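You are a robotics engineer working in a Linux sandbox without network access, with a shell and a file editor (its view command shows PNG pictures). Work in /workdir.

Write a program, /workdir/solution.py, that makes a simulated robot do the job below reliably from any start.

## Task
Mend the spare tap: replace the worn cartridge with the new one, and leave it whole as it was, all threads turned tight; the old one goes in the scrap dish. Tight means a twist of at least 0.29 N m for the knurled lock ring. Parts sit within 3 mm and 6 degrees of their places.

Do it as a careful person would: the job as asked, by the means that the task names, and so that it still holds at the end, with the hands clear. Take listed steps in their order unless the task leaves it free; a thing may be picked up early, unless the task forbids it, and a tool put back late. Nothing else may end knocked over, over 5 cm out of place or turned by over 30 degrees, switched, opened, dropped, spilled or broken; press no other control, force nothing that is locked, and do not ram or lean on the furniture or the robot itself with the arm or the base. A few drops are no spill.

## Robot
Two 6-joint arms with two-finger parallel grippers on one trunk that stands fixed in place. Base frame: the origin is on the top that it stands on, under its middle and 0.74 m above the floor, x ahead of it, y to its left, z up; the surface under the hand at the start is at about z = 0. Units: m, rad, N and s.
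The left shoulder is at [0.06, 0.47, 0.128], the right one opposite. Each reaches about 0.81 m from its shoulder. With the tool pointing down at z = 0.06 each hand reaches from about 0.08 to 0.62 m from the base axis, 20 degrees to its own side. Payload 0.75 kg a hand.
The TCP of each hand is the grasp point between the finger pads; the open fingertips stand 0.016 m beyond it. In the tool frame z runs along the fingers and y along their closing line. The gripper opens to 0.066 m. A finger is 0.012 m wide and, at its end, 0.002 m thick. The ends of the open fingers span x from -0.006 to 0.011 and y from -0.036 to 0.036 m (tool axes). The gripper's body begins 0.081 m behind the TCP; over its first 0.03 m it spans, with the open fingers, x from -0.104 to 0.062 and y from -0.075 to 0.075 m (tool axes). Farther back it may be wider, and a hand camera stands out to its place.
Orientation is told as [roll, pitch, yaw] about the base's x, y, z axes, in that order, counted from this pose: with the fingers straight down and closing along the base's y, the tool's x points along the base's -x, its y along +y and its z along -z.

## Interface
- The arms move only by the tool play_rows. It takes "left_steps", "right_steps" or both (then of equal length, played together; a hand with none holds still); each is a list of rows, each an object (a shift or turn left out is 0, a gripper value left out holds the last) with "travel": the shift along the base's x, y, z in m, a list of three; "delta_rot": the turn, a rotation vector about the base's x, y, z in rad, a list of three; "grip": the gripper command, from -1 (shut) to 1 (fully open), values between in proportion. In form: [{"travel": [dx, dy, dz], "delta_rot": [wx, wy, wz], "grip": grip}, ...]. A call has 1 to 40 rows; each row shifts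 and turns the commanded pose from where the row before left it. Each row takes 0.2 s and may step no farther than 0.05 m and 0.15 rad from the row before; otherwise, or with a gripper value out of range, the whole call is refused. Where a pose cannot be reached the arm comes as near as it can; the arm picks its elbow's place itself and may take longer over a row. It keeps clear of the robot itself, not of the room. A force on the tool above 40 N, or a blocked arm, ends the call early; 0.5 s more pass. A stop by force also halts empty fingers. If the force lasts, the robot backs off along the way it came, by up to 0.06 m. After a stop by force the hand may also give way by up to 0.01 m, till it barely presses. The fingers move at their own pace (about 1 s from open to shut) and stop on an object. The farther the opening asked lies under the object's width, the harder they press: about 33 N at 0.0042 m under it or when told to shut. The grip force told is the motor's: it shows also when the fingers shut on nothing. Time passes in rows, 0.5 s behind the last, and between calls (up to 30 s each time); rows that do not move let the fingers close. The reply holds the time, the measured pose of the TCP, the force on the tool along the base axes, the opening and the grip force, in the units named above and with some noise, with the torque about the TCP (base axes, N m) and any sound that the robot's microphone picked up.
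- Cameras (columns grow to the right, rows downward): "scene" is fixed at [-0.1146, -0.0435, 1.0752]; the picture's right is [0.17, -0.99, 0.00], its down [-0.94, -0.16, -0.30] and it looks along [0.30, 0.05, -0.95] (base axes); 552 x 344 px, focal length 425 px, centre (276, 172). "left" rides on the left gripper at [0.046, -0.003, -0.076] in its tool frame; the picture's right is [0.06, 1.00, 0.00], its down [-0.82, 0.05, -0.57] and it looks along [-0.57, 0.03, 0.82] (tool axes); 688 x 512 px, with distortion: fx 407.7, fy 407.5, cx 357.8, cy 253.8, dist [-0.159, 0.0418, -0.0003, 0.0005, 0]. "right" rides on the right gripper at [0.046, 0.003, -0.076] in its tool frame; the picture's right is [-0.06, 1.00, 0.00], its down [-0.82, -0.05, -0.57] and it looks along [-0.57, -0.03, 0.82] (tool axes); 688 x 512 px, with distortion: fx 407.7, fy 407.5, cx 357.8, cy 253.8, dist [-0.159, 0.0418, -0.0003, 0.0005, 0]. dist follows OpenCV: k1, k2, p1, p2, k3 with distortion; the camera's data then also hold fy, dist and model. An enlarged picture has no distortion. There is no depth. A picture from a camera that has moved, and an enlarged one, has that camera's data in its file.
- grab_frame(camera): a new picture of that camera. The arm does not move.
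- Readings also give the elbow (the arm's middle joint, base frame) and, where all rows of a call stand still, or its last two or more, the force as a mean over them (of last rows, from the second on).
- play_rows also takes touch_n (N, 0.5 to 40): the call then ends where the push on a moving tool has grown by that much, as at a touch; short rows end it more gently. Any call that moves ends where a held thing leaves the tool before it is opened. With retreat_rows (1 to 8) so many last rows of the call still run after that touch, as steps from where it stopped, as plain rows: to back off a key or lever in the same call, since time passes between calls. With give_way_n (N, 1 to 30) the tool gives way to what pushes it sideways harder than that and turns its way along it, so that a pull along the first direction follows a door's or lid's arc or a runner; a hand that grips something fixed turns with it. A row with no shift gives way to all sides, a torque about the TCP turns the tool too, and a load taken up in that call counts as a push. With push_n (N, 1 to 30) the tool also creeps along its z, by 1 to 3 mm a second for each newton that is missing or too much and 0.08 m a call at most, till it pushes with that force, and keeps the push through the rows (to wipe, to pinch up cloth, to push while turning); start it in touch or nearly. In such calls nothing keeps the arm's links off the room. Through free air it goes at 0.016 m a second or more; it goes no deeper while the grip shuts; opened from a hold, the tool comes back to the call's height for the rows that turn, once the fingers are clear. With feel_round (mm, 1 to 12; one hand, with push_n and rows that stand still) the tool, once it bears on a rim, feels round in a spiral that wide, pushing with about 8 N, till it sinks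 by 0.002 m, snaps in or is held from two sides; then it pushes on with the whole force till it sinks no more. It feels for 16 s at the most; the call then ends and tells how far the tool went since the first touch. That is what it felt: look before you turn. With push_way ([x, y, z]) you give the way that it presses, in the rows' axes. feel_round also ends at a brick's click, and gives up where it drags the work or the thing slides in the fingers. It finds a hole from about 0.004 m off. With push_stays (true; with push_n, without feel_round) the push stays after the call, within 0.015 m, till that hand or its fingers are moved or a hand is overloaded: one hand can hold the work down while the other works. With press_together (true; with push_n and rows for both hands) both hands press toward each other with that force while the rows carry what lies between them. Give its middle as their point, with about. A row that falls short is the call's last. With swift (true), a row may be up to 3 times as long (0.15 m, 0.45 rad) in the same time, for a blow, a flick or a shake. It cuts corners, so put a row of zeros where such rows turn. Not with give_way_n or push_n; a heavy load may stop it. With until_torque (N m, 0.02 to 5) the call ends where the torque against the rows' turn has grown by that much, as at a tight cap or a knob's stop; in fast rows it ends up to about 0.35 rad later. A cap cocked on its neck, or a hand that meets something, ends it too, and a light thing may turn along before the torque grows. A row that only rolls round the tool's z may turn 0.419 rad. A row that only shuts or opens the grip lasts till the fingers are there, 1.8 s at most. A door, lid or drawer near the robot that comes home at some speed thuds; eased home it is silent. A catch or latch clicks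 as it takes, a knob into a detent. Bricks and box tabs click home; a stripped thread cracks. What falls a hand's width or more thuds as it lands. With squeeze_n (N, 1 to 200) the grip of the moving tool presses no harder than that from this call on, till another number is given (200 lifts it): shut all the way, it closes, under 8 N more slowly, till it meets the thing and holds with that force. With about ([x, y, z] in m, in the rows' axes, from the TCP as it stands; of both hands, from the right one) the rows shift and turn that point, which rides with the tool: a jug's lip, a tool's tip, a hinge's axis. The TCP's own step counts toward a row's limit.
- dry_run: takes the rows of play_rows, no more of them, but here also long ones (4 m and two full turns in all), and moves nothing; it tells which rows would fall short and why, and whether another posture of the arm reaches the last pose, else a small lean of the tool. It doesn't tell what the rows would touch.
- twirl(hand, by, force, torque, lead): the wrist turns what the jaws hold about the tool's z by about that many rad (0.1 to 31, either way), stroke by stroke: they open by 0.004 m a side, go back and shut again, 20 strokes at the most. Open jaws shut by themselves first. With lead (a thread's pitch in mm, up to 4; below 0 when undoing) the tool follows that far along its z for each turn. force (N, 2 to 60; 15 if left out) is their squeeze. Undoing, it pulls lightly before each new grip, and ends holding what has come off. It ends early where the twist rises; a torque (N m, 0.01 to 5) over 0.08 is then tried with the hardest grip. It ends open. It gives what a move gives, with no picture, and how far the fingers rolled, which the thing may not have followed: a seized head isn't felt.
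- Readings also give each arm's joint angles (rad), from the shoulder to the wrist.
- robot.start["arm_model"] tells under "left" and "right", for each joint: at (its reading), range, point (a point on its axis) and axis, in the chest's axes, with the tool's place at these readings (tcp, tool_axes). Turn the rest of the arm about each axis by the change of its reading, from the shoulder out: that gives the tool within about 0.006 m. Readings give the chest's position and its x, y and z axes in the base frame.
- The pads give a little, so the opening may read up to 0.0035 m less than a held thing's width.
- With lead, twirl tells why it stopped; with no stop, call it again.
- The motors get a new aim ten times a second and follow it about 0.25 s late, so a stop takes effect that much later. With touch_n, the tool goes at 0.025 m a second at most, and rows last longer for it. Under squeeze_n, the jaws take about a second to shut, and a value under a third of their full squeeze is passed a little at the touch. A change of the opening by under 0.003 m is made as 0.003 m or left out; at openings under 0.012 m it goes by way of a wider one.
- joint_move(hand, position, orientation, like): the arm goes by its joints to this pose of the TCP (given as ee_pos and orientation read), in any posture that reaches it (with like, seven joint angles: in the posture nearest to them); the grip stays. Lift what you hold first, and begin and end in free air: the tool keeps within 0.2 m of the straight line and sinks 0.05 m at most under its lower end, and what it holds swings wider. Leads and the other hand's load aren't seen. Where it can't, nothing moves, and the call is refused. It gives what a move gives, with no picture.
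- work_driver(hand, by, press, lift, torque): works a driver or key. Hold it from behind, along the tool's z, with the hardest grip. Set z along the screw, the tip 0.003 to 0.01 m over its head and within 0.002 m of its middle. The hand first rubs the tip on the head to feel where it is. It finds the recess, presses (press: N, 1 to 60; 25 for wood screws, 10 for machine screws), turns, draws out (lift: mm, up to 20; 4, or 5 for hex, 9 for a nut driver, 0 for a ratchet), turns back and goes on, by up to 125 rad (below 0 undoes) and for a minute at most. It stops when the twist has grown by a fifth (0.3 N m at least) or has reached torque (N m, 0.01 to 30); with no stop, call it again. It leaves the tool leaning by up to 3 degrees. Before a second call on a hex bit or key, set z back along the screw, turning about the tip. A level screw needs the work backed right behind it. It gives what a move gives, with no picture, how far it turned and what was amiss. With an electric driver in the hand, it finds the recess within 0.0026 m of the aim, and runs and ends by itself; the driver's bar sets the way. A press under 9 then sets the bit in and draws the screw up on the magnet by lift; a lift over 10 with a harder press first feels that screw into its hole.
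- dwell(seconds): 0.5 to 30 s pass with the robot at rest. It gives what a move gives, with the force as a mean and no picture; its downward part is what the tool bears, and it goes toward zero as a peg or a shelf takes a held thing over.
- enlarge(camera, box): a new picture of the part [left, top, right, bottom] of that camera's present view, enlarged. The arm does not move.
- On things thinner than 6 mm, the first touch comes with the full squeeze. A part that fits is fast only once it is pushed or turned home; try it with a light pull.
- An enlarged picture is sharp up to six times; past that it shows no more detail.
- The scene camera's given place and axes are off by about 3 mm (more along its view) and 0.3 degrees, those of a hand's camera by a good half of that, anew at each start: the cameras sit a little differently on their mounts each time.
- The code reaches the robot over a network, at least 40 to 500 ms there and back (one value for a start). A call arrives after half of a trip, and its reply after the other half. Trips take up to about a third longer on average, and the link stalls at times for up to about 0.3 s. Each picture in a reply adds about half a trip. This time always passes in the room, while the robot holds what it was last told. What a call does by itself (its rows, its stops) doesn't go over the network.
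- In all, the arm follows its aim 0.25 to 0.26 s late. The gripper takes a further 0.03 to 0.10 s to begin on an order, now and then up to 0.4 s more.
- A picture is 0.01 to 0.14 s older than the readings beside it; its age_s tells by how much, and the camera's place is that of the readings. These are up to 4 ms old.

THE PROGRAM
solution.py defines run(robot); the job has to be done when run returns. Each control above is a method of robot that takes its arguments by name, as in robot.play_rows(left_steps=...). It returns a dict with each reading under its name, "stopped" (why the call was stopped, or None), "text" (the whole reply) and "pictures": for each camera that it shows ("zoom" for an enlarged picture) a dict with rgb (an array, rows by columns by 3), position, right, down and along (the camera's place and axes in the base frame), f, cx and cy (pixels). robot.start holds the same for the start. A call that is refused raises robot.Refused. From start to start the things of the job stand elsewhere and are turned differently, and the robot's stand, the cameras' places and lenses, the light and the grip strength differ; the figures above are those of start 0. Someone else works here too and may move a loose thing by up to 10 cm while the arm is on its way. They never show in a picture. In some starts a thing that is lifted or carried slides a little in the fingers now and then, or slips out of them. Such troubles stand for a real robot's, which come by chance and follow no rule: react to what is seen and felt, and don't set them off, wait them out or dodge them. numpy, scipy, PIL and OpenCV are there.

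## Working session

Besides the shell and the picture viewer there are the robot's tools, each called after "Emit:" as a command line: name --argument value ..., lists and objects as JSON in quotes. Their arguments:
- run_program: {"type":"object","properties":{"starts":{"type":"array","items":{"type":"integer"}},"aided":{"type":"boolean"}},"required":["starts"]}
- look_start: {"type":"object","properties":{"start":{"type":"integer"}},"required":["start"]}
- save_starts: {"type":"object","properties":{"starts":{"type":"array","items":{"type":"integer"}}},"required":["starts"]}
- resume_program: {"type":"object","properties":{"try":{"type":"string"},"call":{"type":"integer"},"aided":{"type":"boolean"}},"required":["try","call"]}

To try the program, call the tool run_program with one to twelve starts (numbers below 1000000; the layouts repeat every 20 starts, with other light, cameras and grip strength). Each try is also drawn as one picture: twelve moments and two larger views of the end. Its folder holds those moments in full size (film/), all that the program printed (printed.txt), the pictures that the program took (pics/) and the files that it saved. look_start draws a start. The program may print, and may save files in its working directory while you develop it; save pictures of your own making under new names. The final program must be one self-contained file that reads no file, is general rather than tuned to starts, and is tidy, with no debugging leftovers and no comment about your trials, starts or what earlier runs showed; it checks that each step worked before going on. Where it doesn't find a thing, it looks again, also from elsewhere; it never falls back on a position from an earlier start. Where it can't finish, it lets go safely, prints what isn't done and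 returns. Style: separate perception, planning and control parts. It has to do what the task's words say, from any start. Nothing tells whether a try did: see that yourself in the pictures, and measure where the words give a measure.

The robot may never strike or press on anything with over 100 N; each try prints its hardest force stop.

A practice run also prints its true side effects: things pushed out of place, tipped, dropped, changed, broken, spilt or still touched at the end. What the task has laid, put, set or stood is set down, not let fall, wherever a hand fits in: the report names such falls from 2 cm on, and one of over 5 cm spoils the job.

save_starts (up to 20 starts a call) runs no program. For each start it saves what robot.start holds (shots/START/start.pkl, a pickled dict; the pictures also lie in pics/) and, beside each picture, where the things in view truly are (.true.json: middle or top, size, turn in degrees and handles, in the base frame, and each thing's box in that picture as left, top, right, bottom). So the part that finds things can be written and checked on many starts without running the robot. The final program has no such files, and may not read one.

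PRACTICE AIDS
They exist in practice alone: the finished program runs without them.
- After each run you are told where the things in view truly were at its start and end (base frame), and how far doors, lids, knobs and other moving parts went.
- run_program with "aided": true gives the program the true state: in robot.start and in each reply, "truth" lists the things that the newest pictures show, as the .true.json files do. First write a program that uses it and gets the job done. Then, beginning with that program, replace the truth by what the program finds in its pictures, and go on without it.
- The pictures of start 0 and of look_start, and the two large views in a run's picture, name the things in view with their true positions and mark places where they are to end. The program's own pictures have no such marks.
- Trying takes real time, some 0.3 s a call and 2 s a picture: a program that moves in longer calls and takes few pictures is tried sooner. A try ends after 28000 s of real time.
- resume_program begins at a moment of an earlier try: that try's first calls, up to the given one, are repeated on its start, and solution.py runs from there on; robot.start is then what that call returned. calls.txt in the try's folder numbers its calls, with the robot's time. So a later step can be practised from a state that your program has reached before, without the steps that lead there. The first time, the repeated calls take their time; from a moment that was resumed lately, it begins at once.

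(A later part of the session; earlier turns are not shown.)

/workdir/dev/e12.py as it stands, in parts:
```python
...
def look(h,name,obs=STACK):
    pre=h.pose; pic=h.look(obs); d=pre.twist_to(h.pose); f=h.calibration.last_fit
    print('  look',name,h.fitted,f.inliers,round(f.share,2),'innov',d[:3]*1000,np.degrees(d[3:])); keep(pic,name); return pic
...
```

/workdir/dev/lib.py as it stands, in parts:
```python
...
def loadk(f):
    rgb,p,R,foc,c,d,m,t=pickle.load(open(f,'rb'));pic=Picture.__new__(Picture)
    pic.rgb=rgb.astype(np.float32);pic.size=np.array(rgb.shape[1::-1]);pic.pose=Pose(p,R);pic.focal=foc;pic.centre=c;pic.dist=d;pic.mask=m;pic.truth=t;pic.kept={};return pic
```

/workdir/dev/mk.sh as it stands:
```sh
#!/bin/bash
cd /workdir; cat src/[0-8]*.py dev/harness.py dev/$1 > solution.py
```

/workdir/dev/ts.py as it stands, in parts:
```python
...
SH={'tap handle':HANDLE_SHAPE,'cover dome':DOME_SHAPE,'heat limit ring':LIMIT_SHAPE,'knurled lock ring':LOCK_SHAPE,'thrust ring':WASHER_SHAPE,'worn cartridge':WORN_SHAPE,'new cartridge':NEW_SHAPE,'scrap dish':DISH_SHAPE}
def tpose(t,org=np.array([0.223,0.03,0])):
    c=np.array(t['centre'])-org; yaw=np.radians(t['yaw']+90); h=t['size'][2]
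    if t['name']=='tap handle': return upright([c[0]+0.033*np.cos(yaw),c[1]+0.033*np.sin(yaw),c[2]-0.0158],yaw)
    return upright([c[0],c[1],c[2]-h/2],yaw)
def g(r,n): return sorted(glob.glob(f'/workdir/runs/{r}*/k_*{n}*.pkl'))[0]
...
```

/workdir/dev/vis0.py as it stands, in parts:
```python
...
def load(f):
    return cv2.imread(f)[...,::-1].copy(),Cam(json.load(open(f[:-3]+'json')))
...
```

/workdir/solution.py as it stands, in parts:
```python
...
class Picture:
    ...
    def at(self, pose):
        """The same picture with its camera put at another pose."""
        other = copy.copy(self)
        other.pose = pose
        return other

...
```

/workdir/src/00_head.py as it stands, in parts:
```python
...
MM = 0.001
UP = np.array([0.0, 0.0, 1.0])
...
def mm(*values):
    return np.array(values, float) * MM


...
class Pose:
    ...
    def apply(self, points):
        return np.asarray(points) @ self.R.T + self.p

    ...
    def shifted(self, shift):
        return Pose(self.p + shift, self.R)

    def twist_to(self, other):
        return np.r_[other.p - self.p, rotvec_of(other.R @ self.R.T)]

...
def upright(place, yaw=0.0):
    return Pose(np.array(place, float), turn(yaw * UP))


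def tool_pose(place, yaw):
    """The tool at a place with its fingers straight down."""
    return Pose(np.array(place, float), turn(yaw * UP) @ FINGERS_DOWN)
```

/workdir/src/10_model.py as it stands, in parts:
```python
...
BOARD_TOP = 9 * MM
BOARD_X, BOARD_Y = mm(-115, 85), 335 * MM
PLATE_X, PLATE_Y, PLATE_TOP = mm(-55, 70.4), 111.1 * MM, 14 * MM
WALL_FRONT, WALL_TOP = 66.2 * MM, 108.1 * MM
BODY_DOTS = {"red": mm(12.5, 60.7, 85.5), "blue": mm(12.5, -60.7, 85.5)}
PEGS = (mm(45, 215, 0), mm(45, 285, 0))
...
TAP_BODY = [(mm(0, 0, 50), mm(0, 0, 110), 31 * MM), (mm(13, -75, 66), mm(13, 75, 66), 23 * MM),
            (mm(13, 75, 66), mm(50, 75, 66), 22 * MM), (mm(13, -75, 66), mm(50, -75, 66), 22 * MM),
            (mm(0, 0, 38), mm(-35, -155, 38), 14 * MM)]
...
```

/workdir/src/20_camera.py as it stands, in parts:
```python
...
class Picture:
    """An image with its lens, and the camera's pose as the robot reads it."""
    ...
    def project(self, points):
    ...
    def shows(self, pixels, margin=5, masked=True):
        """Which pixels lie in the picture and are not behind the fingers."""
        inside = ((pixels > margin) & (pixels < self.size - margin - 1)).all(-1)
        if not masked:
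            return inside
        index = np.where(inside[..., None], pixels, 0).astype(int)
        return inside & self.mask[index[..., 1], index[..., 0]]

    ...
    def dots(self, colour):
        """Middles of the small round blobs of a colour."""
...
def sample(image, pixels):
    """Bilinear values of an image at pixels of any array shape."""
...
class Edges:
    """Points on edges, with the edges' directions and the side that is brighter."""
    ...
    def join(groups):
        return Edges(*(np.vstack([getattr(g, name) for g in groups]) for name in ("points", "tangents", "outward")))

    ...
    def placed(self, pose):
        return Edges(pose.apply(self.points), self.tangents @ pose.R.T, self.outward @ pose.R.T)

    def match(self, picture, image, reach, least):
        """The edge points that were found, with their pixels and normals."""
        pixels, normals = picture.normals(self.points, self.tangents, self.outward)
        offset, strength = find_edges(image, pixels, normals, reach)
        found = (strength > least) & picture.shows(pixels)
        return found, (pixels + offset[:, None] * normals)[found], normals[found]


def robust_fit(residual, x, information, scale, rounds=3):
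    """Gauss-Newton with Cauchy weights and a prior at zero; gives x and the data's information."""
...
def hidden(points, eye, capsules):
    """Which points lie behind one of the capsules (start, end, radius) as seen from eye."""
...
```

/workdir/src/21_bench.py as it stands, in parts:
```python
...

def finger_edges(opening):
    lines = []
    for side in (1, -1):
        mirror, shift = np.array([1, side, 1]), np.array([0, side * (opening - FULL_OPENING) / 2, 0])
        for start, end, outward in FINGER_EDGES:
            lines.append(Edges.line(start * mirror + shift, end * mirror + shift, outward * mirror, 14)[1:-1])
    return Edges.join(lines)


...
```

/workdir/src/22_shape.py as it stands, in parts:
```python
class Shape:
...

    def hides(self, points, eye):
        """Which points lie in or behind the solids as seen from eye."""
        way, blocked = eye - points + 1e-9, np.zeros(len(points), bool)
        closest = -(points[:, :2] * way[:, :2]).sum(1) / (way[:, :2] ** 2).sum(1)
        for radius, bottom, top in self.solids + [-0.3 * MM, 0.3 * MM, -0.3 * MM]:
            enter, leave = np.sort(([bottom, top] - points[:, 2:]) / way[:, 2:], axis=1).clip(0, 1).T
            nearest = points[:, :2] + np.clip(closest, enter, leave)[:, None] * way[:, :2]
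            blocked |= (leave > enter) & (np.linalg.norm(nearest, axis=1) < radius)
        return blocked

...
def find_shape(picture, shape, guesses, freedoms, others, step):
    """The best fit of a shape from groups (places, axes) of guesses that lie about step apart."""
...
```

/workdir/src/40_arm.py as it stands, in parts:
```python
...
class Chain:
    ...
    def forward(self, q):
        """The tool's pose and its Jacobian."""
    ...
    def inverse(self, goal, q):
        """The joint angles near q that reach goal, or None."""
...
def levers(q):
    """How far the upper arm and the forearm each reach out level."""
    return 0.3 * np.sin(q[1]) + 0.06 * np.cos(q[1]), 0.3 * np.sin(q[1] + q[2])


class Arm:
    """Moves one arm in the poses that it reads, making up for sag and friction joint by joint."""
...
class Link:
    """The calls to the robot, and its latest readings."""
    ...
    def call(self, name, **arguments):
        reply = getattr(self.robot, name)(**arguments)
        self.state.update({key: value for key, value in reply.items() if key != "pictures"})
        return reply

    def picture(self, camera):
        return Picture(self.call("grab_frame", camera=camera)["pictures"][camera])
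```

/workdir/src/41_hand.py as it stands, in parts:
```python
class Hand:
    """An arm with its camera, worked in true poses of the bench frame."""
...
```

```bash
cd /workdir; python - <<'E'
s=open('/workdir/src/10_model.py').read()
s=s.replace('mm(-115, 85), 335 * MM','mm(-115.1, 84.8), 335.4 * MM').replace('mm(-55, 70.4), 111.1 * MM, 14 * MM','mm(-55.1, 70), 109.5 * MM, 16.4 * MM').replace('66.2 * MM, 108.1 * MM','64.6 * MM, 108.6 * MM').replace('mm(12.5, 60.7, 85.5)','mm(12, 60, 86.9)').replace('mm(12.5, -60.7, 85.5)','mm(12, -60, 86.9)')
open('/workdir/src/10_model.py','w').write(s)
s=open('/workdir/src/21_bench.py').read()
tail=s[s.index('def finger_edges'):]
head='''def board_edges():
    lines = []
    for side in (1, -1):
        start, end = (np.array([x, side * BOARD_Y, BOARD_TOP]) for x in BOARD_X)
        lines.append(Edges.line(start, end, (0, -side, 0), 30))
    for x, inward in zip(BOARD_X, (1, -1)):
        start, end = (np.array([x, y, BOARD_TOP]) for y in (-BOARD_Y, BOARD_Y))
        lines.append(Edges.line(start, end, (inward, 0, 0), 90))
    return Edges.join(lines)


def stand_edges(eye):
    """The outline of the tap's dark stand as it shows from eye."""
    def line(start, end, outward, count):
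        return Edges.line(np.array(start), np.array(end), outward, count)

    front, back = PLATE_X
    z = BOARD_TOP if eye[0] < front else PLATE_TOP
    lines = [line((front, -PLATE_Y, z), (front, PLATE_Y, z), (-1, 0, 0), 40)]
    if eye[0] < back:
        lines.append(line((back, -PLATE_Y, WALL_TOP), (back, PLATE_Y, WALL_TOP), (1, 0, 0), 30))
    for side in (1, -1):
        y, outside = side * PLATE_Y, side * eye[1] > PLATE_Y
        z, x = (BOARD_TOP, back) if outside else (PLATE_TOP, WALL_FRONT)
        lines += [line((front, y, z), (0.05, y, z), (0, side, 0), 24),
                  line((x, y, 0.02), (x, y, WALL_TOP), (outside, side * (not outside), 0), 12)]
    return Edges.join(lines)


def behind_wall(points, eye):
    share = (PLATE_X[1] - 2 * MM - points[:, 0]) / (eye[0] - points[:, 0] + 1e-9)
    crossing = points + (eye - points) * share[:, None]
    return ((share > 0) & (share < 1) & (abs(points[:, 0] - PLATE_X[1]) > 6 * MM)
            & (abs(crossing[:, 1]) < PLATE_Y + 4 * MM) & (crossing[:, 2] < WALL_TOP + 3 * MM))


def stand_pose(offset):
    """The stand's frame from its offset (x, y, turn) on the board."""
    return upright((offset[0], offset[1], 0), offset[2])


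def visible_bench(picture, stand, things):
    """The edges of board and stand that show among things, and which of them are the stand's."""
    back, board = stand.inverse(), board_edges()
    eye = back.apply(picture.pose.p)
    edges = Edges.join([board, stand_edges(eye).placed(stand)])
    keep = picture.shows(picture.project(edges.points))
    points = back.apply(edges.points[keep])
    keep[keep] = ~(hidden(points, eye, TAP_BODY) | behind_wall(points, eye))
    for shape, pose in things:
        keep &= ~shape.hides(pose.inverse().apply(edges.points), pose.inverse().apply(picture.pose.p), 2 * MM)
    return edges[keep], (np.arange(len(edges)) >= len(board))[keep]


def edge_score(picture, slopes, edges):
    """How well edges agree with the picture's gradient."""
    pixels, normals = picture.normals(edges.points, edges.tangents, edges.outward)
    rise = (sample(slopes, pixels) * normals).sum(-1)
    return (np.tanh(rise) * picture.shows(pixels)).sum(-1)


def slopes_of(image, blur):
    """Gradient of the smoothed log image, scaled so that a clear edge gives about 1."""
    smooth = cv2.GaussianBlur(np.log(image + 10), (0, 0), blur)
    return np.dstack(np.gradient(smooth)[::-1]) * blur * 6


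@dataclass
class CameraFit:
    """A change of the camera's pose (six numbers) and of the stand's offset (three)."""
    change: np.ndarray
    information: np.ndarray
    inliers: int
    share: float


def refine_camera(picture, offset, change, covariance, things, reaches):
    """Moves the camera and the stand till the bench's edges and dots fit."""
    image, prior = picture.rgb[..., 0].copy(), np.linalg.inv(covariance)
    for reach in reaches:
        view, stand = picture.at(picture.pose.moved(change[:6])), stand_pose(offset + change[6:])
        edges, on_stand = visible_bench(view, stand, things)
        if len(edges) < 12:
            return CameraFit(change, np.zeros((9, 9)), 0, 0.0)
        found, pixels, normals = edges.match(view, image, reach, 8)
        points, on_stand = edges.points[found], on_stand[found]
        for colour, spot in BODY_DOTS.items():
            pixel = view.project(stand.apply(spot))
            misses = np.linalg.norm(picture.dots(colour) - pixel, axis=1)
            if len(misses) and misses.min() < reach and view.shows(pixel, 10):
                points, on_stand = np.vstack([points] + 2 * [stand.apply(spot)]), np.r_[on_stand, True, True]
                pixels = np.vstack([pixels] + 2 * [picture.dots(colour)[misses.argmin()]])
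                normals = np.vstack([normals, 2 * np.eye(2)])

        def residual(x):
            moved = np.where(on_stand[:, None], (stand_pose(offset + x[6:]) @ stand.inverse()).apply(points), points)
            return ((picture.at(picture.pose.moved(x[:6])).project(moved) - pixels) * normals).sum(1)

        change, information = robust_fit(residual, change, prior, reach / 4)
    inliers = int((abs(residual(change)) < 0.8).sum())
    return CameraFit(change, information, inliers, inliers / len(edges))


def fit_camera(picture, offset, covariance, things):
    """The correction of a camera's expected pose that the bench in its picture asks for."""
    best = refine_camera(picture, offset, np.zeros(9), covariance, things, (8, 4, 3, 2))
    if np.sqrt(np.trace(covariance[3:6, 3:6])) < 0.015 and best.share > 0.75:
        return best
    wide = copy.copy(picture)
    wide.size = None
    slopes = slopes_of(picture.rgb[..., 0], 5)
    edges = Edges.join([board_edges(), stand_edges(picture.pose.p).placed(stand_pose(offset))])
    edges = edges[~hidden(edges.points, picture.pose.p, TAP_BODY)][::2]
    changes = np.random.default_rng(0).multivariate_normal(np.zeros(9), covariance, 2500)
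    scores = np.array([edge_score(picture.at(picture.pose.moved(c[:6])), slopes, edges) for c in changes])
    fits = [refine_camera(picture, offset, changes[i], covariance, things, (16, 8, 4, 3, 2))
            for i in np.argsort(-scores)[:8]]
    return max([best] + fits, key=lambda f: f.inliers - 0.5 * f.change @ np.linalg.solve(covariance, f.change))


def find_bench(picture):
    """The bench frame in the robot's frame, from a picture of the scene camera, or None."""
    cell, half = 5 * MM, 72
    xs, ys = np.arange(-0.35, 0.95, cell), np.arange(-0.8, 0.8, cell)
    ground = np.stack(np.meshgrid(xs, ys, [BOARD_TOP], indexing="ij"), -1)[:, :, 0]
    pixels = picture.project(ground)
    slopes = slopes_of(sample(picture.rgb[..., 0].copy(), pixels), 1.3)[..., ::-1]
    size = np.linalg.norm(slopes, axis=2, keepdims=True)
    slopes = (slopes * np.tanh(size) / (size + 1e-6) * picture.shows(pixels, 2)[..., None]).astype(np.float32)
    outline = Edges.join([board_edges(), stand_edges(np.zeros(3))])
    outline = outline[outline.points[:, 2] <= PLATE_TOP]
    guesses = []
    for yaw in np.radians(np.arange(-180, 180, 1.5)):
        edges = outline.placed(upright(np.zeros(3), yaw))
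        stamp = np.zeros((2 * half + 1, 2 * half + 1, 2), np.float32)
        np.add.at(stamp, tuple((np.round(edges.points[:, :2] / cell).astype(int) + half).T), edges.outward[:, :2])
        _, score, _, (j, i) = cv2.minMaxLoc(cv2.matchTemplate(slopes, stamp, cv2.TM_CCORR))
        guesses.append((score, upright([xs[i + half], ys[j + half], 0], yaw)))
    covariance = np.diag([0.03] * 6 + [0.002, 0.002, 0.005]) ** 2
    best, inliers = None, 90
    for _, bench in sorted(guesses, key=lambda g: -g[0])[:4]:
        view = picture.at(bench.inverse() @ picture.pose)
        fit = refine_camera(view, np.zeros(3), np.zeros(9), covariance, [], (5, 3, 2, 2))
        if fit.inliers > inliers:
            best, inliers = view.pose.moved(fit.change[:6]), fit.inliers
    if best is None:
        return None
    bench = picture.pose @ best.inverse()
    return upright(bench.p * [1, 1, 0], bench.yaw)


'''.replace("    wide = copy.copy(picture)\n    wide.size = None\n","")
open('/workdir/src/21_bench.py','w').write(head+tail)
s=open('/workdir/src/22_shape.py').read()
s=s.replace('''    def hides(self, points, eye):
        """Which points lie in or behind the solids as seen from eye."""''','''    def hides(self, points, eye, margin=-0.3 * MM):
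        """Which points lie in or behind the solids, grown by margin, as seen from eye."""''').replace("self.solids + [-0.3 * MM, 0.3 * MM, -0.3 * MM]","self.solids + [margin, -margin, margin]")
open('/workdir/src/22_shape.py','w').write(s)
E
cat > src/30_calib.py <<'E'
class Calibration:
    """Where a tool truly is in the bench frame, from its joint readings.

    A Kalman filter over joint offsets, joint flex, the bench's place, the tool's
    offset and the stand's place on the board; each picture of the bench updates it.
    """
    FLEX, BENCH, TOOL, STAND = slice(6, 9), slice(9, 15), slice(15, 18), slice(18, 21)
    SPREAD = np.r_[[0.035] * 6, [0.03] * 3, [0.008] * 3, [0.006] * 3, [0.001] * 3, 0.002, 0.002, 0.01]
    WANDER = np.r_[[0.006] * 3, [0.012] * 3]    # of the bench's place, per metre of travel
    JITTER = np.r_[[0.0003] * 3, [0.001] * 3]
    CREEP = np.array([0.0004, 0.0004, 0.001])

    def __init__(self, chain, bench):
        self.chain, self.to_bench = chain, bench.inverse()
        self.state = np.zeros(len(self.SPREAD))
        self.covariance = np.diag(self.SPREAD ** 2)
        self.seen_from = None

    @property
    def stand(self):
        return stand_pose(self.state[self.STAND])

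    def true_pose(self, q, state=None):
        state = self.state if state is None else state
        upper, fore = levers(q)
        shoulder, elbow, wrist = state[self.FLEX] * [upper + fore - 0.4, fore - 0.25, upper - 0.1]
        pose = self.to_bench @ self.chain.forward(q + state[:6] + [0, shoulder, elbow, 0, wrist, 0])[0]
        return pose.shifted(pose.R @ state[self.TOOL]).moved(state[self.BENCH])

    def joints_for(self, goal, q):
        """The joint readings near q at which the tool truly is at goal, or None."""
        for _ in range(5):
            error = self.true_pose(q).twist_to(goal)
            turned = self.to_bench.R.T
            q = self.chain.inverse(self.chain.forward(q)[0].moved(np.r_[turned @ error[:3], turned @ error[3:]]), q)
            if q is None:
                break
        return q

    def expect(self, q, mount):
        """The camera's expected pose, the Jacobian of a camera fit by the state, and the state's covariance."""
        camera = self.true_pose(q) @ mount
        steps = np.eye(len(self.state))
        jacobian = np.array([camera.twist_to(self.true_pose(q, self.state + 1e-5 * s) @ mount) for s in steps]).T / 1e-5
        way = 0.0 if self.seen_from is None else np.linalg.norm(camera.p - self.seen_from)
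        covariance = self.covariance.copy()
        covariance[self.BENCH, self.BENCH] += np.diag((self.WANDER * min(way, 0.15)) ** 2 + self.JITTER ** 2)
        covariance[self.STAND, self.STAND] += np.diag(self.CREEP ** 2)
        return camera, np.vstack([jacobian, steps[self.STAND]]), covariance

    def update(self, picture, q, mount, things):
        """Fits the picture to the bench and learns from it; tells whether it fitted."""
        camera, jacobian, covariance = self.expect(q, mount)
        spread = jacobian @ covariance @ jacobian.T
        fit = fit_camera(picture.at(camera), self.state[self.STAND], spread, things)
        self.last_fit = fit
        if fit.inliers < 25 or fit.share < 0.55:
            return False
        gain = covariance @ jacobian.T @ np.linalg.inv(spread)
        after = np.linalg.inv(np.linalg.inv(spread) + fit.information)
        self.covariance = covariance - gain @ (spread - after) @ gain.T
        self.state = self.state + gain @ fit.change
        left = (self.true_pose(q) @ mount).twist_to(camera.moved(fit.change[:6]))
        self.state[self.BENCH] += np.linalg.solve(jacobian[:6, self.BENCH], left)
        self.seen_from = camera.p
        return True


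E
cat > dev/rp.py <<'E'
from ts import *
chain=[('007',0,35),('008',35,63),('009',63,128),('010',128,210),('011',210,297),('012',297,397),('013',397,600)]
st=pickle.load(open('/workdir/shots/12/start.pkl','rb'))
class FR:
    start=st
link=Link(FR); bench=find_bench(Picture(st['pictures']['scene'])); print(bench.p,np.degrees(bench.yaw))
for kv in sys.argv[2:]: exec(kv)
H={s:Hand(link,s,bench) for s in ('left','right')}; I=[];Er=[]
for r,a,b in chain:
    d=glob.glob(f'/workdir/runs/{r}_*')[0]
    for n,name,kw,rep in pickle.load(open(d+'/log.pkl','rb')):
        if not a<n<=b: continue
        link.state.update({k:v for k,v in rep.items() if k!='pictures'})
        if name!='grab_frame':
            for h in H.values(): h.correction=np.zeros(6)
            continue
        fs=[f for f in glob.glob(d+f'/k_{n:04d}_*') if '_s_' not in f]
        if not fs: continue
        k=loadk(fs[0]); side=kw['camera']; h=H[side]
        pic=Picture(dict(rep['pictures'][side],rgb=k.rgb)); pic.rgb=k.rgb; link.picture=lambda c:pic
        allp={j:tpose(v) for j,v in k.truth.items() if j in SH and 'centre' in v}
        pre=h.pose; t0=time.time(); pic=h.look([(SH[j],v) for j,v in allp.items()]); dd=pre.twist_to(h.pose); f=h.calibration.last_fit
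        s=f'{os.path.basename(fs[0])[2:-4]:12s} {side[0]} {h.fitted:d} {f.inliers:3d} {f.share:.2f} {time.time()-t0:.1f}s inn {np.round(dd[:3]*1000,1)} {np.round(np.degrees(dd[3:]),1)} st {np.round(h.calibration.state[18:21]*[1000,1000,57],1)}'
        if n>12 and h.fitted: I.append(np.r_[dd[:3]*1000,np.degrees(dd[3:])])
        near=[(np.linalg.norm(v.p+0.02*UP-h.pose.p),j) for j,v in allp.items() if j in [t['name'] for t in rep['truth']] and j not in('scrap dish',)]
        if near and min(near)[0]<0.07:
            j=min(near)[1]; t=allp[j]; G=np.array([[x,y,0] for x in np.arange(-4,4.1,1) for y in np.arange(-4,4.1,1)])*MM+t.p
            sg=find_shape(pic,SH[j],[(G,np.tile(t.R,(len(G),1,1)))],np.diag([0.003,0.003,0.0015,0.015,0.015,0.03]),[(SH[i],v) for i,v in allp.items() if i!=j],MM)
            if sg.share>0.6: e=t.twist_to(sg.pose); Er.append(np.r_[e[:3]*1000,np.degrees(e[3:5])]); s+=f' {j[:6]} {np.round(Er[-1],1)}'
        if sys.argv[1]=='v': print(s)
print('innov rms',np.sqrt((np.array(I)**2).mean(0)),len(I)); print('err mean',np.mean(Er,0),'rms',np.sqrt((np.array(Er)**2).mean(0)),len(Er))
for h in H.values(): print(h.calibration.state[15:18]*1000,h.calibration.state[6:9],np.degrees(h.calibration.state[:6]))
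E
cd dev; python rp.py v
```

```text
[0.22 0.03 0.  ] -0.020571694546461926
0004_g       r 1 210 0.92 0.7s inn [ 2.  -1.8  1.5] [-0.4  0.2  1.3] st [-0.  -0.4 -0. ]
0006_g       r 1 109 0.87 0.6s inn [ 0.4 -0.5 -0.9] [ 0.  -0.  -0.1] st [ 0.  -0.6 -0. ]
0008_h       l 1 183 0.80 0.7s inn [-7.   6.9  3.5] [-0.9  2.5  3.9] st [-0.7  1.7  0.1]
0012_hover   l 1  61 0.78 0.0s inn [ 1.5  0.3 -2.6] [-0.   0.6 -0. ] st [-0.6  1.3  0.2] tap ha [-0.8  1.8  0.3  0.3 -1.3]
0021_open    l 1  41 0.82 0.0s inn [0.8 0.4 0.1] [-0.1  0.1 -0. ] st [-0.6  1.3  0.1] tap ha [-0.7  1.3  0.2 -0.4 -1.1]
0025_shut    l 1  35 0.80 0.0s inn [0.2 0.7 0.3] [-0.  0. -0.] st [-0.6  1.2  0.1] tap ha [-1.   1.5  0.6 -0.5 -0.7]
0031_pulled  l 1  33 0.77 0.0s inn [0.1 0.3 0.3] [-0.1  0.1 -0.1] st [-0.4  1.2  0.1] tap ha [-0.1  0.6  0.8 -0.7 -1. ]
0035_up      l 1  40 0.80 0.0s inn [ 0.6  0.4 -0. ] [-0.1  0.1  0. ] st [-0.2  1.1  0.1] tap ha [-0.1  0.3  0.2 -1.2  0.1]
0037_park    l 1  32 0.78 0.0s inn [1.3 0.8 0.2] [-0.1  0.2  0.3] st [-0.6  0.9  0.1] tap ha [-0.4  1.7  1.   1.2 -0.5]
0047_parked  l 1  48 0.89 0.0s inn [ 0.5  0.6 -0.2] [ 0.1 -0.  -0.1] st [-0.2  0.4  0.1] tap ha [ 1.2  1.7 -1.8  0.9 -0.7]
0049_hover   l 1 114 0.84 0.0s inn [0.  0.6 0.7] [ 0.  -0.  -0.1] st [-0.3  0.3  0.1]
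0054_hover   l 1  99 0.83 0.0s inn [ 0.1 -0.1  0. ] [ 0.1  0.  -0. ] st [-0.2  0.4  0.1] cover  [-0.5  0.6 -0.1 -0.2 -0.1]
0069_park    l 1  82 0.96 0.0s inn [ 1.   0.7 -0.7] [ 0.1  0.1 -0.1] st [-0.2  0.2  0.1] cover  [-0.3  0.7 -0.6 -0.9 -0.3]
0078_parked  l 1 108 0.98 0.0s inn [ 0.2 -0.3  0.2] [ 0.1  0.  -0.1] st [-0.2  0.1  0.1] cover  [ 0.1  1.4 -0.9 -0.3 -0.1]
0080_hover   l 1 125 0.87 0.0s inn [-0.2 -0.4  0.2] [-0. -0. -0.] st [-0.3  0.3  0.1] heat l [-0.6  1.5  2.2 -0.6  0.3]
0086_hover   l 1  84 0.86 0.0s inn [ 0.2 -0.4 -0.1] [ 0.1  0.  -0.1] st [-0.2  0.4  0.1] heat l [-0.6  1.4  2.  -0.3  0.4]
0098_shut    l 1  55 0.85 0.0s inn [ 0.3 -0.5  0. ] [ 0. -0. -0.] st [-0.2  0.5  0. ] heat l [-0.6  1.1  1.3 -0.2 -0. ]
0104_up      l 1  67 0.88 0.0s inn [ 0.5 -0.7  0.4] [-0.  0. -0.] st [-0.3  0.5  0. ] heat l [-0.3  1.   1.6  0.7 -0. ]
0106_peg     l 1  30 0.91 0.0s inn [ 0.7  0.3 -0.6] [ 0.2  0.1 -0.1] st [-0.3  0.4  0. ] heat l [-0.6  1.7  1.4  0.4  0. ]
0112_peg     l 0  22 0.79 0.0s inn [ 0.2 -0.3 -0. ] [ 0.1  0.  -0.1] st [-0.3  0.4  0. ] heat l [-0.4  1.8  0.5 -0.  -0.2]
0116_parked  l 1  41 0.89 0.0s inn [-0.1 -0.4 -0.1] [ 0.1  0.1 -0.1] st [-0.3  0.5  0. ] heat l [0.4 2.  0.7 0.4 0.4]
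0119_hover   l 1 122 0.87 0.0s inn [-0.4 -0.4  0.4] [ 0.1  0.  -0.1] st [-0.2  0.5  0.1] knurle [-0.   1.   0.7  0.6 -0.8]
0124_hover   l 1 108 0.84 0.0s inn [ 0.3 -0.1 -0.4] [ 0.2 -0.1 -0. ] st [-0.2  0.4  0.1] knurle [-0.1  1.   1.2  0.7 -0.9]
0130_back    l 1  53 0.82 0.0s inn [ 0.2 -0.5 -0.3] [ 0.1 -0.  -0.4] st [-0.2  0.4  0.1] knurle [-0.6  1.2  1.   1.  -0.2]
0145_turned  l 1  80 0.98 0.0s inn [-1.1 -0.4 -0.4] [-0.2 -0.1  0.5] st [-0.1  0.3  0.1] knurle [-0.   0.1  0.5 -1.3 -0.2]
0150_back    l 1  53 0.84 0.0s inn [-0.3 -0.9  0.1] [ 0.2 -0.  -0.5] st [-0.1  0.3  0.1] knurle [-0.2  0.4  0.4  1.2 -0.4]
0159_back    l 1  52 0.81 0.0s inn [ 0.  -0.7 -0.1] [ 0.1 -0.1 -0.4] st [-0.2  0.2  0.1] knurle [ 0.   0.9  1.3 -0.3  0.9]
0167_back    l 1  53 0.82 0.0s inn [-0.5 -0.6 -0.2] [ 0.1 -0.  -0.5] st [-0.1  0.2  0.1] knurle [0.1 0.9 1.6 0.1 0.6]
0178_back    l 1  52 0.76 0.0s inn [-0.8 -0.7 -0.3] [ 0.1  0.  -0.5] st [-0.   0.2  0.2] knurle [-0.   0.7  1.8  0.4  0.5]
0189_back    l 1  58 0.81 0.0s inn [-0.2 -0.6 -0.2] [ 0.1 -0.  -0.6] st [-0.1  0.2  0.2]
0199_off     l 1  85 0.99 0.0s inn [-0.9 -0.4  1.4] [-0.2 -0.2 -0.1] st [-0.2  0.1  0.2] knurle [-0.7  0.3  0.6  0.9 -0.5]
0206_up      l 1  90 1.00 0.0s inn [-1.2  0.6  0.4] [ 0.  -0.2 -0.1] st [-0.3  0.1  0.2] knurle [-0.2  0.7  0.6  0.3 -0.4]
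0210_up      l 1  87 0.86 0.0s inn [0.6 1.4 0.2] [0.  0.1 0. ] st [-0.3 -0.   0.2] knurle [-0.1  0.5  0.2  0.  -0.2]
0212_park    l 1  63 0.88 0.0s inn [ 0.2 -0.3 -0.5] [ 0.1  0.  -0.1] st [-0.3 -0.3  0.2] knurle [-0.8  1.4 -0.6 -0.5 -0.5]
0218_parked  l 1  89 0.96 0.0s inn [ 0.3 -1.9 -0.3] [ 0.  0. -0.] st [-0.6 -0.8  0.2] knurle [-0.2 -0.5 -1.8 -0.3 -0.3]
0220_hover   l 1 123 0.88 0.0s inn [0.8 0.6 0.8] [ 0.1 -0.   0.1] st [-0.4 -0.8  0.2] thrust [-0.6  0.4  1.4 -0.4  0.1]
0226_hover   l 1  91 0.82 0.0s inn [ 0.1 -0.1 -0.1] [ 0.1  0.  -0. ] st [-0.3 -0.8  0.2] thrust [-0.6  0.5  1.5 -0.6  0. ]
0235_shut    l 1  60 0.82 0.0s inn [ 0.1  0.  -0. ] [ 0.1 -0.  -0. ] st [-0.2 -0.8  0.2] thrust [-0.6  0.6  0.3 -0.1 -0.4]
0240_up      l 1  74 0.87 0.0s inn [ 0.3 -0.3  0.2] [ 0.1  0.1 -0. ] st [-0.3 -0.7  0.1] thrust [-0.7  0.1  1.3  1.3 -0.3]
0242_peg     l 1  43 1.00 0.0s inn [1.  0.  0.3] [ 0.1  0.  -0.1] st [-0.2 -0.7  0.1] thrust [-0.2  1.7  1.3  1.1  0. ]
0245_peg     l 1  32 1.00 0.0s inn [ 0.2 -0.4 -0.2] [ 0.1  0.  -0. ] st [-0.1 -0.7  0.1] thrust [-0.1  1.8  0.1  0.4 -0.1]
0249_parked  l 1  60 1.00 0.0s inn [0.1 0.4 0.1] [-0.   0.2 -0.1] st [ 0.2 -0.8  0.1] thrust [-0.   1.4 -0.   0.7 -0. ]
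0252_over    l 1 196 0.84 0.0s inn [ 0.2 -0.3  0.3] [ 0.1  0.1 -0.1] st [ 0.  -0.5  0.1]
0254_obs     l 1  98 0.77 0.0s inn [-0.3 -0.6  0.8] [-0.   0.1 -0.3] st [-0.1 -0.3  0.1]
0258_hover   r 1 130 0.95 0.0s inn [ 0.6  1.2 -0.7] [ 0.1 -0.   0.1] st [-0.2  0.1  0. ]
0263_hover   r 1  89 1.01 0.0s inn [-0.1  0.2 -0.3] [ 0.1 -0.   0.1] st [-0.3  0.2  0. ]
0270_shut    r 1  56 1.00 0.0s inn [ 0.  -0.1 -0.2] [ 0.  -0.1  0.1] st [-0.2  0.2  0. ] worn c [-1.  -0.4  1.3 -1.   1.2]
0280_up      r 1  63 1.00 0.0s inn [-0.2 -0.  -0.1] [ 0.1 -0.   0.1] st [-0.3  0.1  0. ] worn c [-0.3  0.5 -0.9 -0.8  0.5]
0285_dish    r 1  72 1.00 0.0s inn [-0.2 -0.1 -0.4] [ 0.1 -0.1  0.1] st [-0.2  0.2  0.1] worn c [-0.7 -1.4  1.3 -0.6  0.1]
0290_dish    r 1 145 1.01 0.0s inn [-0.2  0.5 -0.2] [-0.  -0.1  0.1] st [-0.2  0.3  0.1]
0292_new     r 1 108 0.96 0.0s inn [0.8 0.5 0.1] [0.1 0.1 0.1] st [-0.2  0.   0. ]
0297_new     r 1  97 1.00 0.0s inn [ 0.2 -0.4 -0.5] [0. 0. 0.] st [-0.2  0.2  0. ]
0305_shut    r 1  29 0.94 0.0s inn [ 0.3 -0.2 -0.3] [ 0.1 -0.   0. ] st [-0.2  0.2  0. ] new ca [-0.2  0.2  0.1  0.1 -0. ]
0308_hover   r 1  63 1.00 0.0s inn [ 0.   0.2 -2.1] [-0.  -0.   0.1] st [-0.2  0.2  0. ] new ca [ 0.5  0.5  0.6 -1.2  0.3]
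0313_hover   r 1  61 1.00 0.0s inn [-0.2 -0.  -0.1] [ 0.1 -0.   0.1] st [-0.2  0.2  0. ] new ca [ 0.3  0.6  1.1 -1.   0. ]
0331_left    r 1  92 1.01 0.0s inn [-0.2 -0.1 -1.2] [ 0.1 -0.1  0.1] st [-0.3  0.3  0. ]
0335_g       r 1 101 0.83 0.0s inn [-0.3  0.8  0.2] [ 0.2 -0.2  0. ] st [-0.1  0.2  0. ]
0337_peg     l 1  93 0.97 0.0s inn [ 0.4 -0.1 -0.4] [ 0. -0. -0.] st [-0.  -0.3  0.1] thrust [-0.   1.7  0.   0.4  0.2]
0342_peg     l 1  55 1.00 0.0s inn [ 0.3 -0.  -0.2] [ 0.1  0.  -0. ] st [ 0.1 -0.3  0.1] thrust [0.  1.9 0.1 0.8 0.2]
0350_held    l 1  47 1.00 0.0s inn [ 0.2 -0.4  0. ] [ 0.1  0.  -0. ] st [ 0.  -0.3  0.1] thrust [-0.1  2.   1.1  0.5  0.7]
0352_hover   l 1  71 0.92 0.0s inn [ 0.2 -0.4 -0.1] [-0.  -0.  -0.1] st [-0.3 -0.4  0.1] thrust [-0.4  1.8  0.8  1.   0.3]
0357_hover   l 1  65 0.92 0.0s inn [-0.  -0.1 -0. ] [ 0.1 -0.  -0. ] st [-0.3 -0.4  0.1] thrust [-0.4  1.5  1.1  0.5  0. ]
0366_left    l 1 108 0.93 0.0s inn [-0.1 -0.2  0.2] [ 0.1 -0.1 -0.1] st [-0.4  0.1  0.1] thrust [-0.5  1.5  1.7 -0.4  0.2]
0369_lock    l 1  88 0.96 0.0s inn [-0.  -2.2 -0.9] [ 0.1  0.  -0.1] st [-0.6 -0.9  0.1] knurle [-0.3 -0.5 -1.6 -0.2 -0.1]
0372_lock    l 1  66 0.89 0.0s inn [ 0.7 -0.9  0.1] [-0.  -0.1  0. ] st [-0.6 -1.   0.1] knurle [-0.2 -0.7 -1.3 -0.2 -0.2]
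0376_held    l 1  67 0.89 0.0s inn [ 0.3 -0.1 -0.3] [ 0.1  0.  -0. ] st [-0.8 -1.   0.2] knurle [-0.9 -0.3 -1.3 -0.   0.1]
0378_hover   l 1  83 0.92 0.0s inn [0.7 0.3 0.8] [ 0.1 -0.   0. ] st [-0.4 -1.   0.2] knurle [-0.  -0.1  0.2  0.1 -0.2]
0383_hover   l 1  85 0.88 0.0s inn [0.3 0.1 0. ] [ 0.1  0.  -0.1] st [-0.3 -0.7  0.2] knurle [ 0.2 -0.7  0.6 -0.1  0.2]
0467_done    l 1 120 0.92 0.0s inn [ 0.5 -0.1  0.3] [-0.  -0.1 -0.1] st [-1.2 -0.1  0.1]
0469_peg     l 1  84 0.90 0.0s inn [ 0.7 -0.5  0.5] [ 0.1  0.  -0.1] st [-1.1 -0.1  0.1] heat l [ 0.4  0.7  0.9  0.5 -0.1]
0474_peg     l 1  44 0.96 0.0s inn [ 0.4 -0.1 -0.1] [ 0.1 -0.  -0.1] st [-1.  -0.3  0.1] heat l [0.4 0.9 0.8 0.4 0.1]
0481_held    l 1  31 0.91 0.0s inn [ 0.1 -0.6 -0.1] [ 0.1  0.  -0.1] st [-1.  -0.3  0.1] heat l [ 0.4  0.2  1.4  0.5 -0.4]
0483_hover   l 1  66 0.94 0.0s inn [-0.1 -0.6 -0.3] [ 0.1  0.1 -0. ] st [-1.1  0.2  0. ] heat l [ 0.2  0.   1.5  0.9 -0.2]
0488_hover   l 1  61 0.92 0.0s inn [ 0.2 -0.2 -0.1] [ 0.   0.  -0.1] st [-1.1  0.2  0. ] heat l [ 0.4 -0.3  1.5  0.3 -1. ]
0498_left    l 1  87 0.90 0.0s inn [ 0.2 -0.1  0.2] [ 0.  -0.1 -0.1] st [-1.1  0.2  0. ] heat l [ 0.   0.3  2.2 -0.5  0.2]
0501_dome    l 1 114 1.00 0.0s inn [0.2 0.6 0.2] [ 0.1 -0.1 -0.1] st [-1.2  0.2  0. ] cover  [ 0.6  0.  -0.8  0.  -0.1]
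0506_dome    l 1  88 0.96 0.0s inn [ 0.3 -0.2 -0.1] [ 0.1  0.  -0.1] st [-1.2  0.2 -0. ] cover  [ 0.5  0.  -0.5 -0.3 -0. ]
0513_held    l 1  89 1.00 0.0s inn [ 0.2 -0.2 -0.1] [ 0.  0. -0.] st [-1.2  0.1 -0. ] cover  [ 0.3  0.4 -0.1 -0.1 -0.1]
0515_hover   l 1  70 0.91 0.0s inn [-0.  -0.6  0.3] [ 0.  -0.  -0.1] st [-1.2  0.5 -0. ] cover  [ 0.   0.2  0.4 -0.4 -0.3]
0520_hover   l 1  83 0.90 0.0s inn [ 0.  -0.4 -0.3] [ 0.1  0.  -0. ] st [-1.1  0.7  0. ] cover  [ 0.   0.6  0.3  0.  -0.2]
0533_left    l 1 107 0.88 0.0s inn [-0.1 -0.2  0.1] [ 0.  0. -0.] st [-1.2  1.  -0. ]
0535_handle  l 1  52 0.90 0.0s inn [-0.1  0.2  0. ] [ 0.  -0.1 -0.1] st [-1.2  1.1 -0. ] tap ha [ 1.6  0.4 -1.6  0.7 -0.3]
0539_handle  l 1  47 0.92 0.0s inn [ 0.   0.5 -0.3] [-0. -0. -0.] st [-1.1  1.  -0. ] tap ha [ 2.4  0.2 -2.6  1.2 -1. ]
0547_held    l 1  39 0.95 0.0s inn [-0.1  1.1 -0.1] [ 0.2  0.1 -0. ] st [-1.   1.1 -0. ] tap ha [ 0.9  0.9 -0.2  1.5 -0.1]
0549_hover   l 1  37 0.88 0.0s inn [ 1.  -1.2 -0.6] [-0.5 -0.1 -0.1] st [-1.   1.1  0. ] tap ha [ 1.2  0.2 -0.4 -0.3 -0.2]
0553_hover   l 1  34 0.79 0.0s inn [ 0.6  0.4 -0.3] [-0.1 -0.1 -0. ] st [-0.8  1.2  0. ] tap ha [ 0.9 -1.  -0.3 -0.5 -0.1]
0566_left    l 1  71 0.95 0.0s inn [0.  0.5 0.5] [ 0.  0. -0.] st [-1.1  1.   0. ] tap ha [ 1.1 -0.2  1.   0.2 -0.9]
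innov rms [0.46 0.6  0.46 0.11 0.07 0.16] 82
err mean [-0.05  0.69  0.44  0.09 -0.13] rms [0.61 1.05 1.11 0.66 0.47] 71
[ 0.92 -1.01  0.37] [-0.   -0.02  0.  ] [-1.09 -0.12 -0.14  3.4   1.02  3.08]
[ 0.17 -0.43 -0.45] [ 0.   -0.   -0.01] [ 0.11  0.03  0.31  0.04  0.31 -1.29]
```

```bash
cd /workdir/dev; python - <<'E'
from ts import *
for i in range(20):
    st=pickle.load(open(f'/workdir/shots/{i}/start.pkl','rb'))
    b=find_bench(Picture(st['pictures']['scene']))
    print(i,np.array(st['left_ee_pos']),np.array(st['left_orientation']),np.array(st['right_ee_pos']),np.array(st['right_orientation']),st['left_gripper_width'],None if b is None else (b.p[:2]*1000,round(np.degrees(b.yaw),1)))
for n,name,kw,d in pickle.load(open('/workdir/runs/014_start12/log.pkl','rb')):
    if 'snap' in d['text']: print({k:v for k,v in d.items() if not k.startswith(('left_','right_','truth','text'))})
E
cat > e13.py <<'E'
D=np.radians
def main(robot):
    link=Link(robot); a=Arm(link,'left'); b=Arm(link,'right')
    def dry(arm,goals):
        rows=[];p=arm.aim
        for g_ in goals:
            t=p.twist_to(g_); rows.append({'travel':list(t[:3]),'delta_rot':list(t[3:])}); p=g_
        r=link.call('dry_run',**{arm.side+'_steps':rows}); print(r['text'][:900]); print({k:v for k,v in r.items() if k not in('text','truth','pictures')} if not hasattr(main,'x') else ''); main.x=1
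    for arm,s in ((a,1),(b,-1)):
        link.call('joint_move',hand=arm.side,position=[0.18,0.24*s,0.24],orientation=[0,0,-1.57*s]); arm.aim=tool_pose([0.18,0.24*s,0.24],-1.57*s)
    for x in (0.173,0.163):
        for z in (0.133,0.21):
            print('x',x,'z',z,'up'); dry(a,[tool_pose([x,-0.02,z],D(y)) for y in range(-90,96,10)])
            print('x',x,'z',z,'down'); dry(a,[tool_pose([x,-0.02,z],D(y)) for y in range(-90,-200,-10)])
    for y in (0.15,0.05,-0.02):
        print('toward mast',y); dry(a,[tool_pose([x/1000,y,0.04],D(-90)) for x in range(180,40,-10)])
E
./mk.sh e13.py
```

```text
0 [0.3  0.47 0.33] [ 0.    0.01 -0.  ] [ 0.32 -0.27  0.3 ] [-0.01  0.01  0.  ] 0.0659 (array([225.64,  30.66]), np.float64(-0.2))
1 [0.28 0.08 0.3 ] [0.01 0.01 0.  ] [ 0.28 -0.22  0.3 ] [-0.01  0.01  0.  ] 0.066 None
2 [0.28 0.07 0.3 ] [0.01 0.01 0.  ] [ 0.32 -0.27  0.3 ] [-0.01  0.01  0.  ] 0.066 (array([224.44,  29.31]), np.float64(-0.1))
3 [0.28 0.08 0.3 ] [ 0.01  0.01 -0.  ] [ 0.3  -0.19  0.3 ] [-0.01  0.01  0.  ] 0.0661 (array([221.  ,  28.59]), np.float64(0.1))
4 [0.28 0.08 0.3 ] [0.01 0.01 0.  ] [ 0.31 -0.17  0.3 ] [-0.01  0.01  0.  ] 0.066 (array([222.72,  27.06]), np.float64(-0.0))
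5 [0.28 0.08 0.3 ] [0.01 0.01 0.  ] [ 0.32 -0.27  0.3 ] [-0.01  0.01  0.  ] 0.066 (array([225.47,  26.91]), np.float64(-0.0))
6 [0.28 0.08 0.3 ] [0.01 0.01 0.  ] [ 0.28 -0.22  0.3 ] [-0.01  0.01  0.  ] 0.066 (array([227.25,  34.8 ]), np.float64(0.3))
7 [0.28 0.08 0.3 ] [0.01 0.01 0.  ] [ 0.3  -0.19  0.3 ] [-0.01  0.01  0.  ] 0.066 (array([230.09,  25.8 ]), np.float64(-0.0))
8 [0.29 0.05 0.3 ] [ 0.01  0.01 -0.  ] [ 0.31 -0.18  0.3 ] [-0.01  0.01  0.  ] 0.066 (array([224.26,  29.12]), np.float64(0.4))
9 [0.29 0.05 0.3 ] [ 0.  0. -0.] [ 0.28 -0.22  0.34] [-0.01  0.01  0.  ] 0.066 (array([223.56,  30.89]), np.float64(-0.1))
10 [0.28 0.08 0.3 ] [0.01 0.01 0.  ] [ 0.3  -0.18  0.3 ] [-0.01  0.01  0.  ] 0.066 (array([227.92,  35.72]), np.float64(-0.1))
11 [0.3  0.47 0.33] [0.   0.01 0.  ] [ 0.34 -0.38  0.3 ] [0.   0.01 0.  ] 0.066 (array([174.68, -14.39]), np.float64(0.1))
12 [0.28 0.08 0.3 ] [0.01 0.01 0.  ] [ 0.29 -0.2   0.3 ] [-0.01  0.01  0.  ] 0.0659 (array([224.54,  31.34]), np.float64(-0.0))
13 [0.3  0.47 0.33] [ 0.    0.01 -0.  ] [ 0.3 -0.2  0.3] [-0.01  0.    0.  ] 0.066 (array([212.98,  29.04]), np.float64(0.3))
14 [0.3  0.47 0.33] [0.   0.01 0.  ] [ 0.32 -0.47  0.3 ] [-0.  0.  0.] 0.066 (array([173.96, -17.45]), np.float64(0.3))
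15 [0.3  0.47 0.33] [ 0.    0.01 -0.  ] [ 0.29 -0.2   0.3 ] [-0.01  0.01  0.  ] 0.0659 (array([224.23,  30.1 ]), np.float64(-0.0))
16 [0.3  0.47 0.33] [ 0.    0.01 -0.  ] [ 0.38 -0.44  0.3 ] [-0.    0.01  0.  ] 0.0659 (array([176.34, -25.7 ]), np.float64(-0.0))
17 [0.3  0.47 0.33] [0.   0.01 0.  ] [ 0.3  -0.19  0.3 ] [-0.01  0.01  0.  ] 0.066 (array([232.38,  30.13]), np.float64(0.2))
18 [0.3  0.47 0.33] [0.   0.01 0.  ] [ 0.33 -0.35  0.3 ] [-0.    0.01  0.  ] 0.0659 (array([180.93, -17.42]), np.float64(-0.3))
19 [0.3  0.47 0.33] [0.   0.01 0.  ] [ 0.29 -0.2   0.3 ] [-0.01  0.01  0.  ] 0.0661 (array([226.5 ,  24.62]), np.float64(0.2))
{'stopped': None, 't': 968.0, "left joints allow a turn about the tool's z of": [2.618, -3.316], 'chest position': [0.0, -0.0002, 0.1281], 'chest axes': [[1.0, 0.0, 0.0002], [0.0, 1.0, 0.0], [-0.0002, 0.0, 1.0]], 'heard': 'snap', 'pictures': {}}
{'stopped': None, 't': 1038.8, "left joints allow a turn about the tool's z of": [3.84, -2.094], 'chest position': [0.0, -0.0002, 0.1281], 'chest axes': [[1.0, 0.0, 0.0002], [0.0, 1.0, 0.0], [-0.0002, 0.0, 1.0]], 'heard': 'snap', 'pictures': {}}
```

Emit:
run_program --starts '[18]'

```text
start 18: the program ran to its end; ended at 4 s after 13 calls; force stops 0; side effects: none; picture: runs/015_start18/film.png
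truly, at the start (base frame, m): new cartridge middle [0.218, -0.205, 0.047], turned -60.0 degrees; cover dome middle [0.173, -0.02, 0.129], turned -90.0 degrees; tap handle middle [0.14, -0.02, 0.168], turned -90.0 degrees; scrap dish inside top [0.118, -0.295, 0.013], turned -90.0 degrees; yellow t-shirt middle [0.319, -0.557, 0.037], its own corners (two of the hem, then the upper outer ends) [[0.323, -0.636, 0.006], [0.315, -0.564, 0.006], [0.417, -0.508, 0.006], [0.242, -0.612, 0.006]], the middle of its top edge [0.342, -0.473, 0.01], 21% lying open; washing basket middle [0.328, -0.56, 0.04], turned 0.0 degrees; scrap dish middle [0.118, -0.295, 0.022], turned -90.0 degrees; trap leaflet middle [0.617, 0.412, 0.133], turned -90.0 degrees; tap stand middle [0.181, -0.047, 0.065], turned -90.0 degrees
truly, at the end (base frame, m): new cartridge middle [0.218, -0.205, 0.047], turned -60.0 degrees; cover dome middle [0.173, -0.02, 0.129], turned -90.0 degrees; tap handle middle [0.14, -0.02, 0.168], turned -90.0 degrees; scrap dish inside top [0.118, -0.295, 0.013], turned -90.0 degrees; scrap dish middle [0.118, -0.295, 0.022], turned -90.0 degrees; tap stand middle [0.181, -0.047, 0.065], turned -90.0 degrees; tap parts board middle [0.158, -0.02, 0.01], turned -90.0 degrees; tap leaflet middle [0.393, 0.039, 0.133], turned -92.0 degrees; yellow t-shirt middle [0.319, -0.557, 0.037], its own corners (two of the hem, then the upper outer ends) [[0.323, -0.636, 0.006], [0.315, -0.564, 0.006], [0.417, -0.508, 0.006], [0.242, -0.612, 0.006]], the middle of its top edge [0.342, -0.473, 0.01], 21% lying open; washing basket middle [0.328, -0.56, 0.04], turned 0.0 degrees
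```

```bash
cd /workdir; cat runs/015*/notes.txt
```

```text
x 0.173 z 0.133 up
left hand would fall short: row 1, 2, 3, 4, 5, 6, 7, 8, 9, 10, 11, 12, 13, 14, 15, 16, 17, 18, 19 (row 1: the arm would meet the robot's body; short by 0.007 m and 0.0 rad; no clear posture reaches the last pose from here; it does with the tool turned by [-0.262, 0.0, 0.0] rad about the base axes)
{'stopped': None, 'left hand would fall short': "row 1, 2, 3, 4, 5, 6, 7, 8, 9, 10, 11, 12, 13, 14, 15, 16, 17, 18, 19 (row 1: the arm would meet the robot's body; short by 0.007 m and 0.0 rad; no clear posture reaches the last pose from here; it does with the tool turned by [-0.262, 0.0, 0.0] rad about the base axes)"}
x 0.173 z 0.133 down
left hand would fall short: row 1, 2, 3, 4, 5, 6, 7, 8, 9, 10, 11 (row 1: the arm would meet the robot's body; short by 0.007 m and 0.0 rad; no clear posture reaches the last pose from here; it does with the tool turned by [-0.262, 0.052, 0.0] rad about the base axes)

x 0.173 z 0.21 up
left hand would fall short: row 1, 2, 3, 4, 5, 6, 7, 8, 9, 10, 11, 12, 13, 14, 15, 16, 17, 18, 19 (row 1: the arm would meet the robot's body; short by 0.007 m and 0.0 rad; no clear posture reaches the last pose from here; it does with the tool turned by [-0.262, 0.0, 0.0] rad about the base axes)

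x 0.173 z 0.21 down
left hand would fall short: row 1, 2, 3, 4, 5, 6, 7, 8, 9, 10, 11 (row 1: the arm would meet the robot's body; short by 0.007 m and 0.0 rad; no clear posture reaches the last pose from here; it does with the tool turned by [-0.262, 0.052, 0.0] rad about the base axes)

x 0.163 z 0.133 up
left hand would fall short: row 1, 2, 3, 4, 5, 6, 7, 8, 9, 10, 11, 12, 13, 14, 15, 16, 17, 18, 19 (row 1: the arm would meet the robot's body; short by 0.042 m and 0.0 rad; no clear posture reaches the last pose from here; it does with the tool turned by [-0.262, 0.0, 0.0] rad about the base axes)

x 0.163 z 0.133 down
left hand would fall short: row 1, 2, 3, 4, 5, 6, 7, 8, 9, 10, 11 (row 1: the arm would meet the robot's body; short by 0.042 m and 0.0 rad; no clear posture reaches the last pose from here; it does with the tool turned by [-0.262, 0.052, 0.0] rad about the base axes)

x 0.163 z 0.21 up
left hand would fall short: row 1, 2, 3, 4, 5, 6, 7, 8, 9, 10, 11, 12, 13, 14, 15, 16, 17, 18, 19 (row 1: the arm would meet the robot's body; short by 0.04 m and 0.0 rad; no clear posture reaches the last pose from here; it does with the tool turned by [-0.262, 0.0, 0.0] rad about the base axes)

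x 0.163 z 0.21 down
left hand would fall short: row 1, 2, 3, 4, 5, 6, 7, 8, 9, 10, 11 (row 1: the arm would meet the robot's body; short by 0.04 m and 0.0 rad; no clear posture reaches the last pose from here; it does with the tool turned by [-0.262, 0.052, 0.0] rad about the base axes)

toward mast 0.15
left hand would fall short: row 6, 7, 8, 9, 10, 11, 12, 13, 14 (row 6: the arm would meet the robot's body; short by 0.005 m and 0.0 rad; no clear posture reaches the last pose from here; it does with the tool turned by [0.0, 0.524, 0.0] rad about the base axes)

toward mast 0.05
left hand would fall short: row 4, 5, 6, 7, 8, 9, 10, 11, 12, 13, 14 (row 4: the arm would meet the robot's body; short by 0.009 m and 0.0 rad; no clear posture reaches the last pose from here)

toward mast -0.02
left hand would fall short: row 2, 3, 4, 5, 6, 7, 8, 9, 10, 11, 12, 13, 14 (row 2: the arm would meet the robot's body; short by 0.005 m and 0.0 rad; no clear posture reaches the last pose from here)
```

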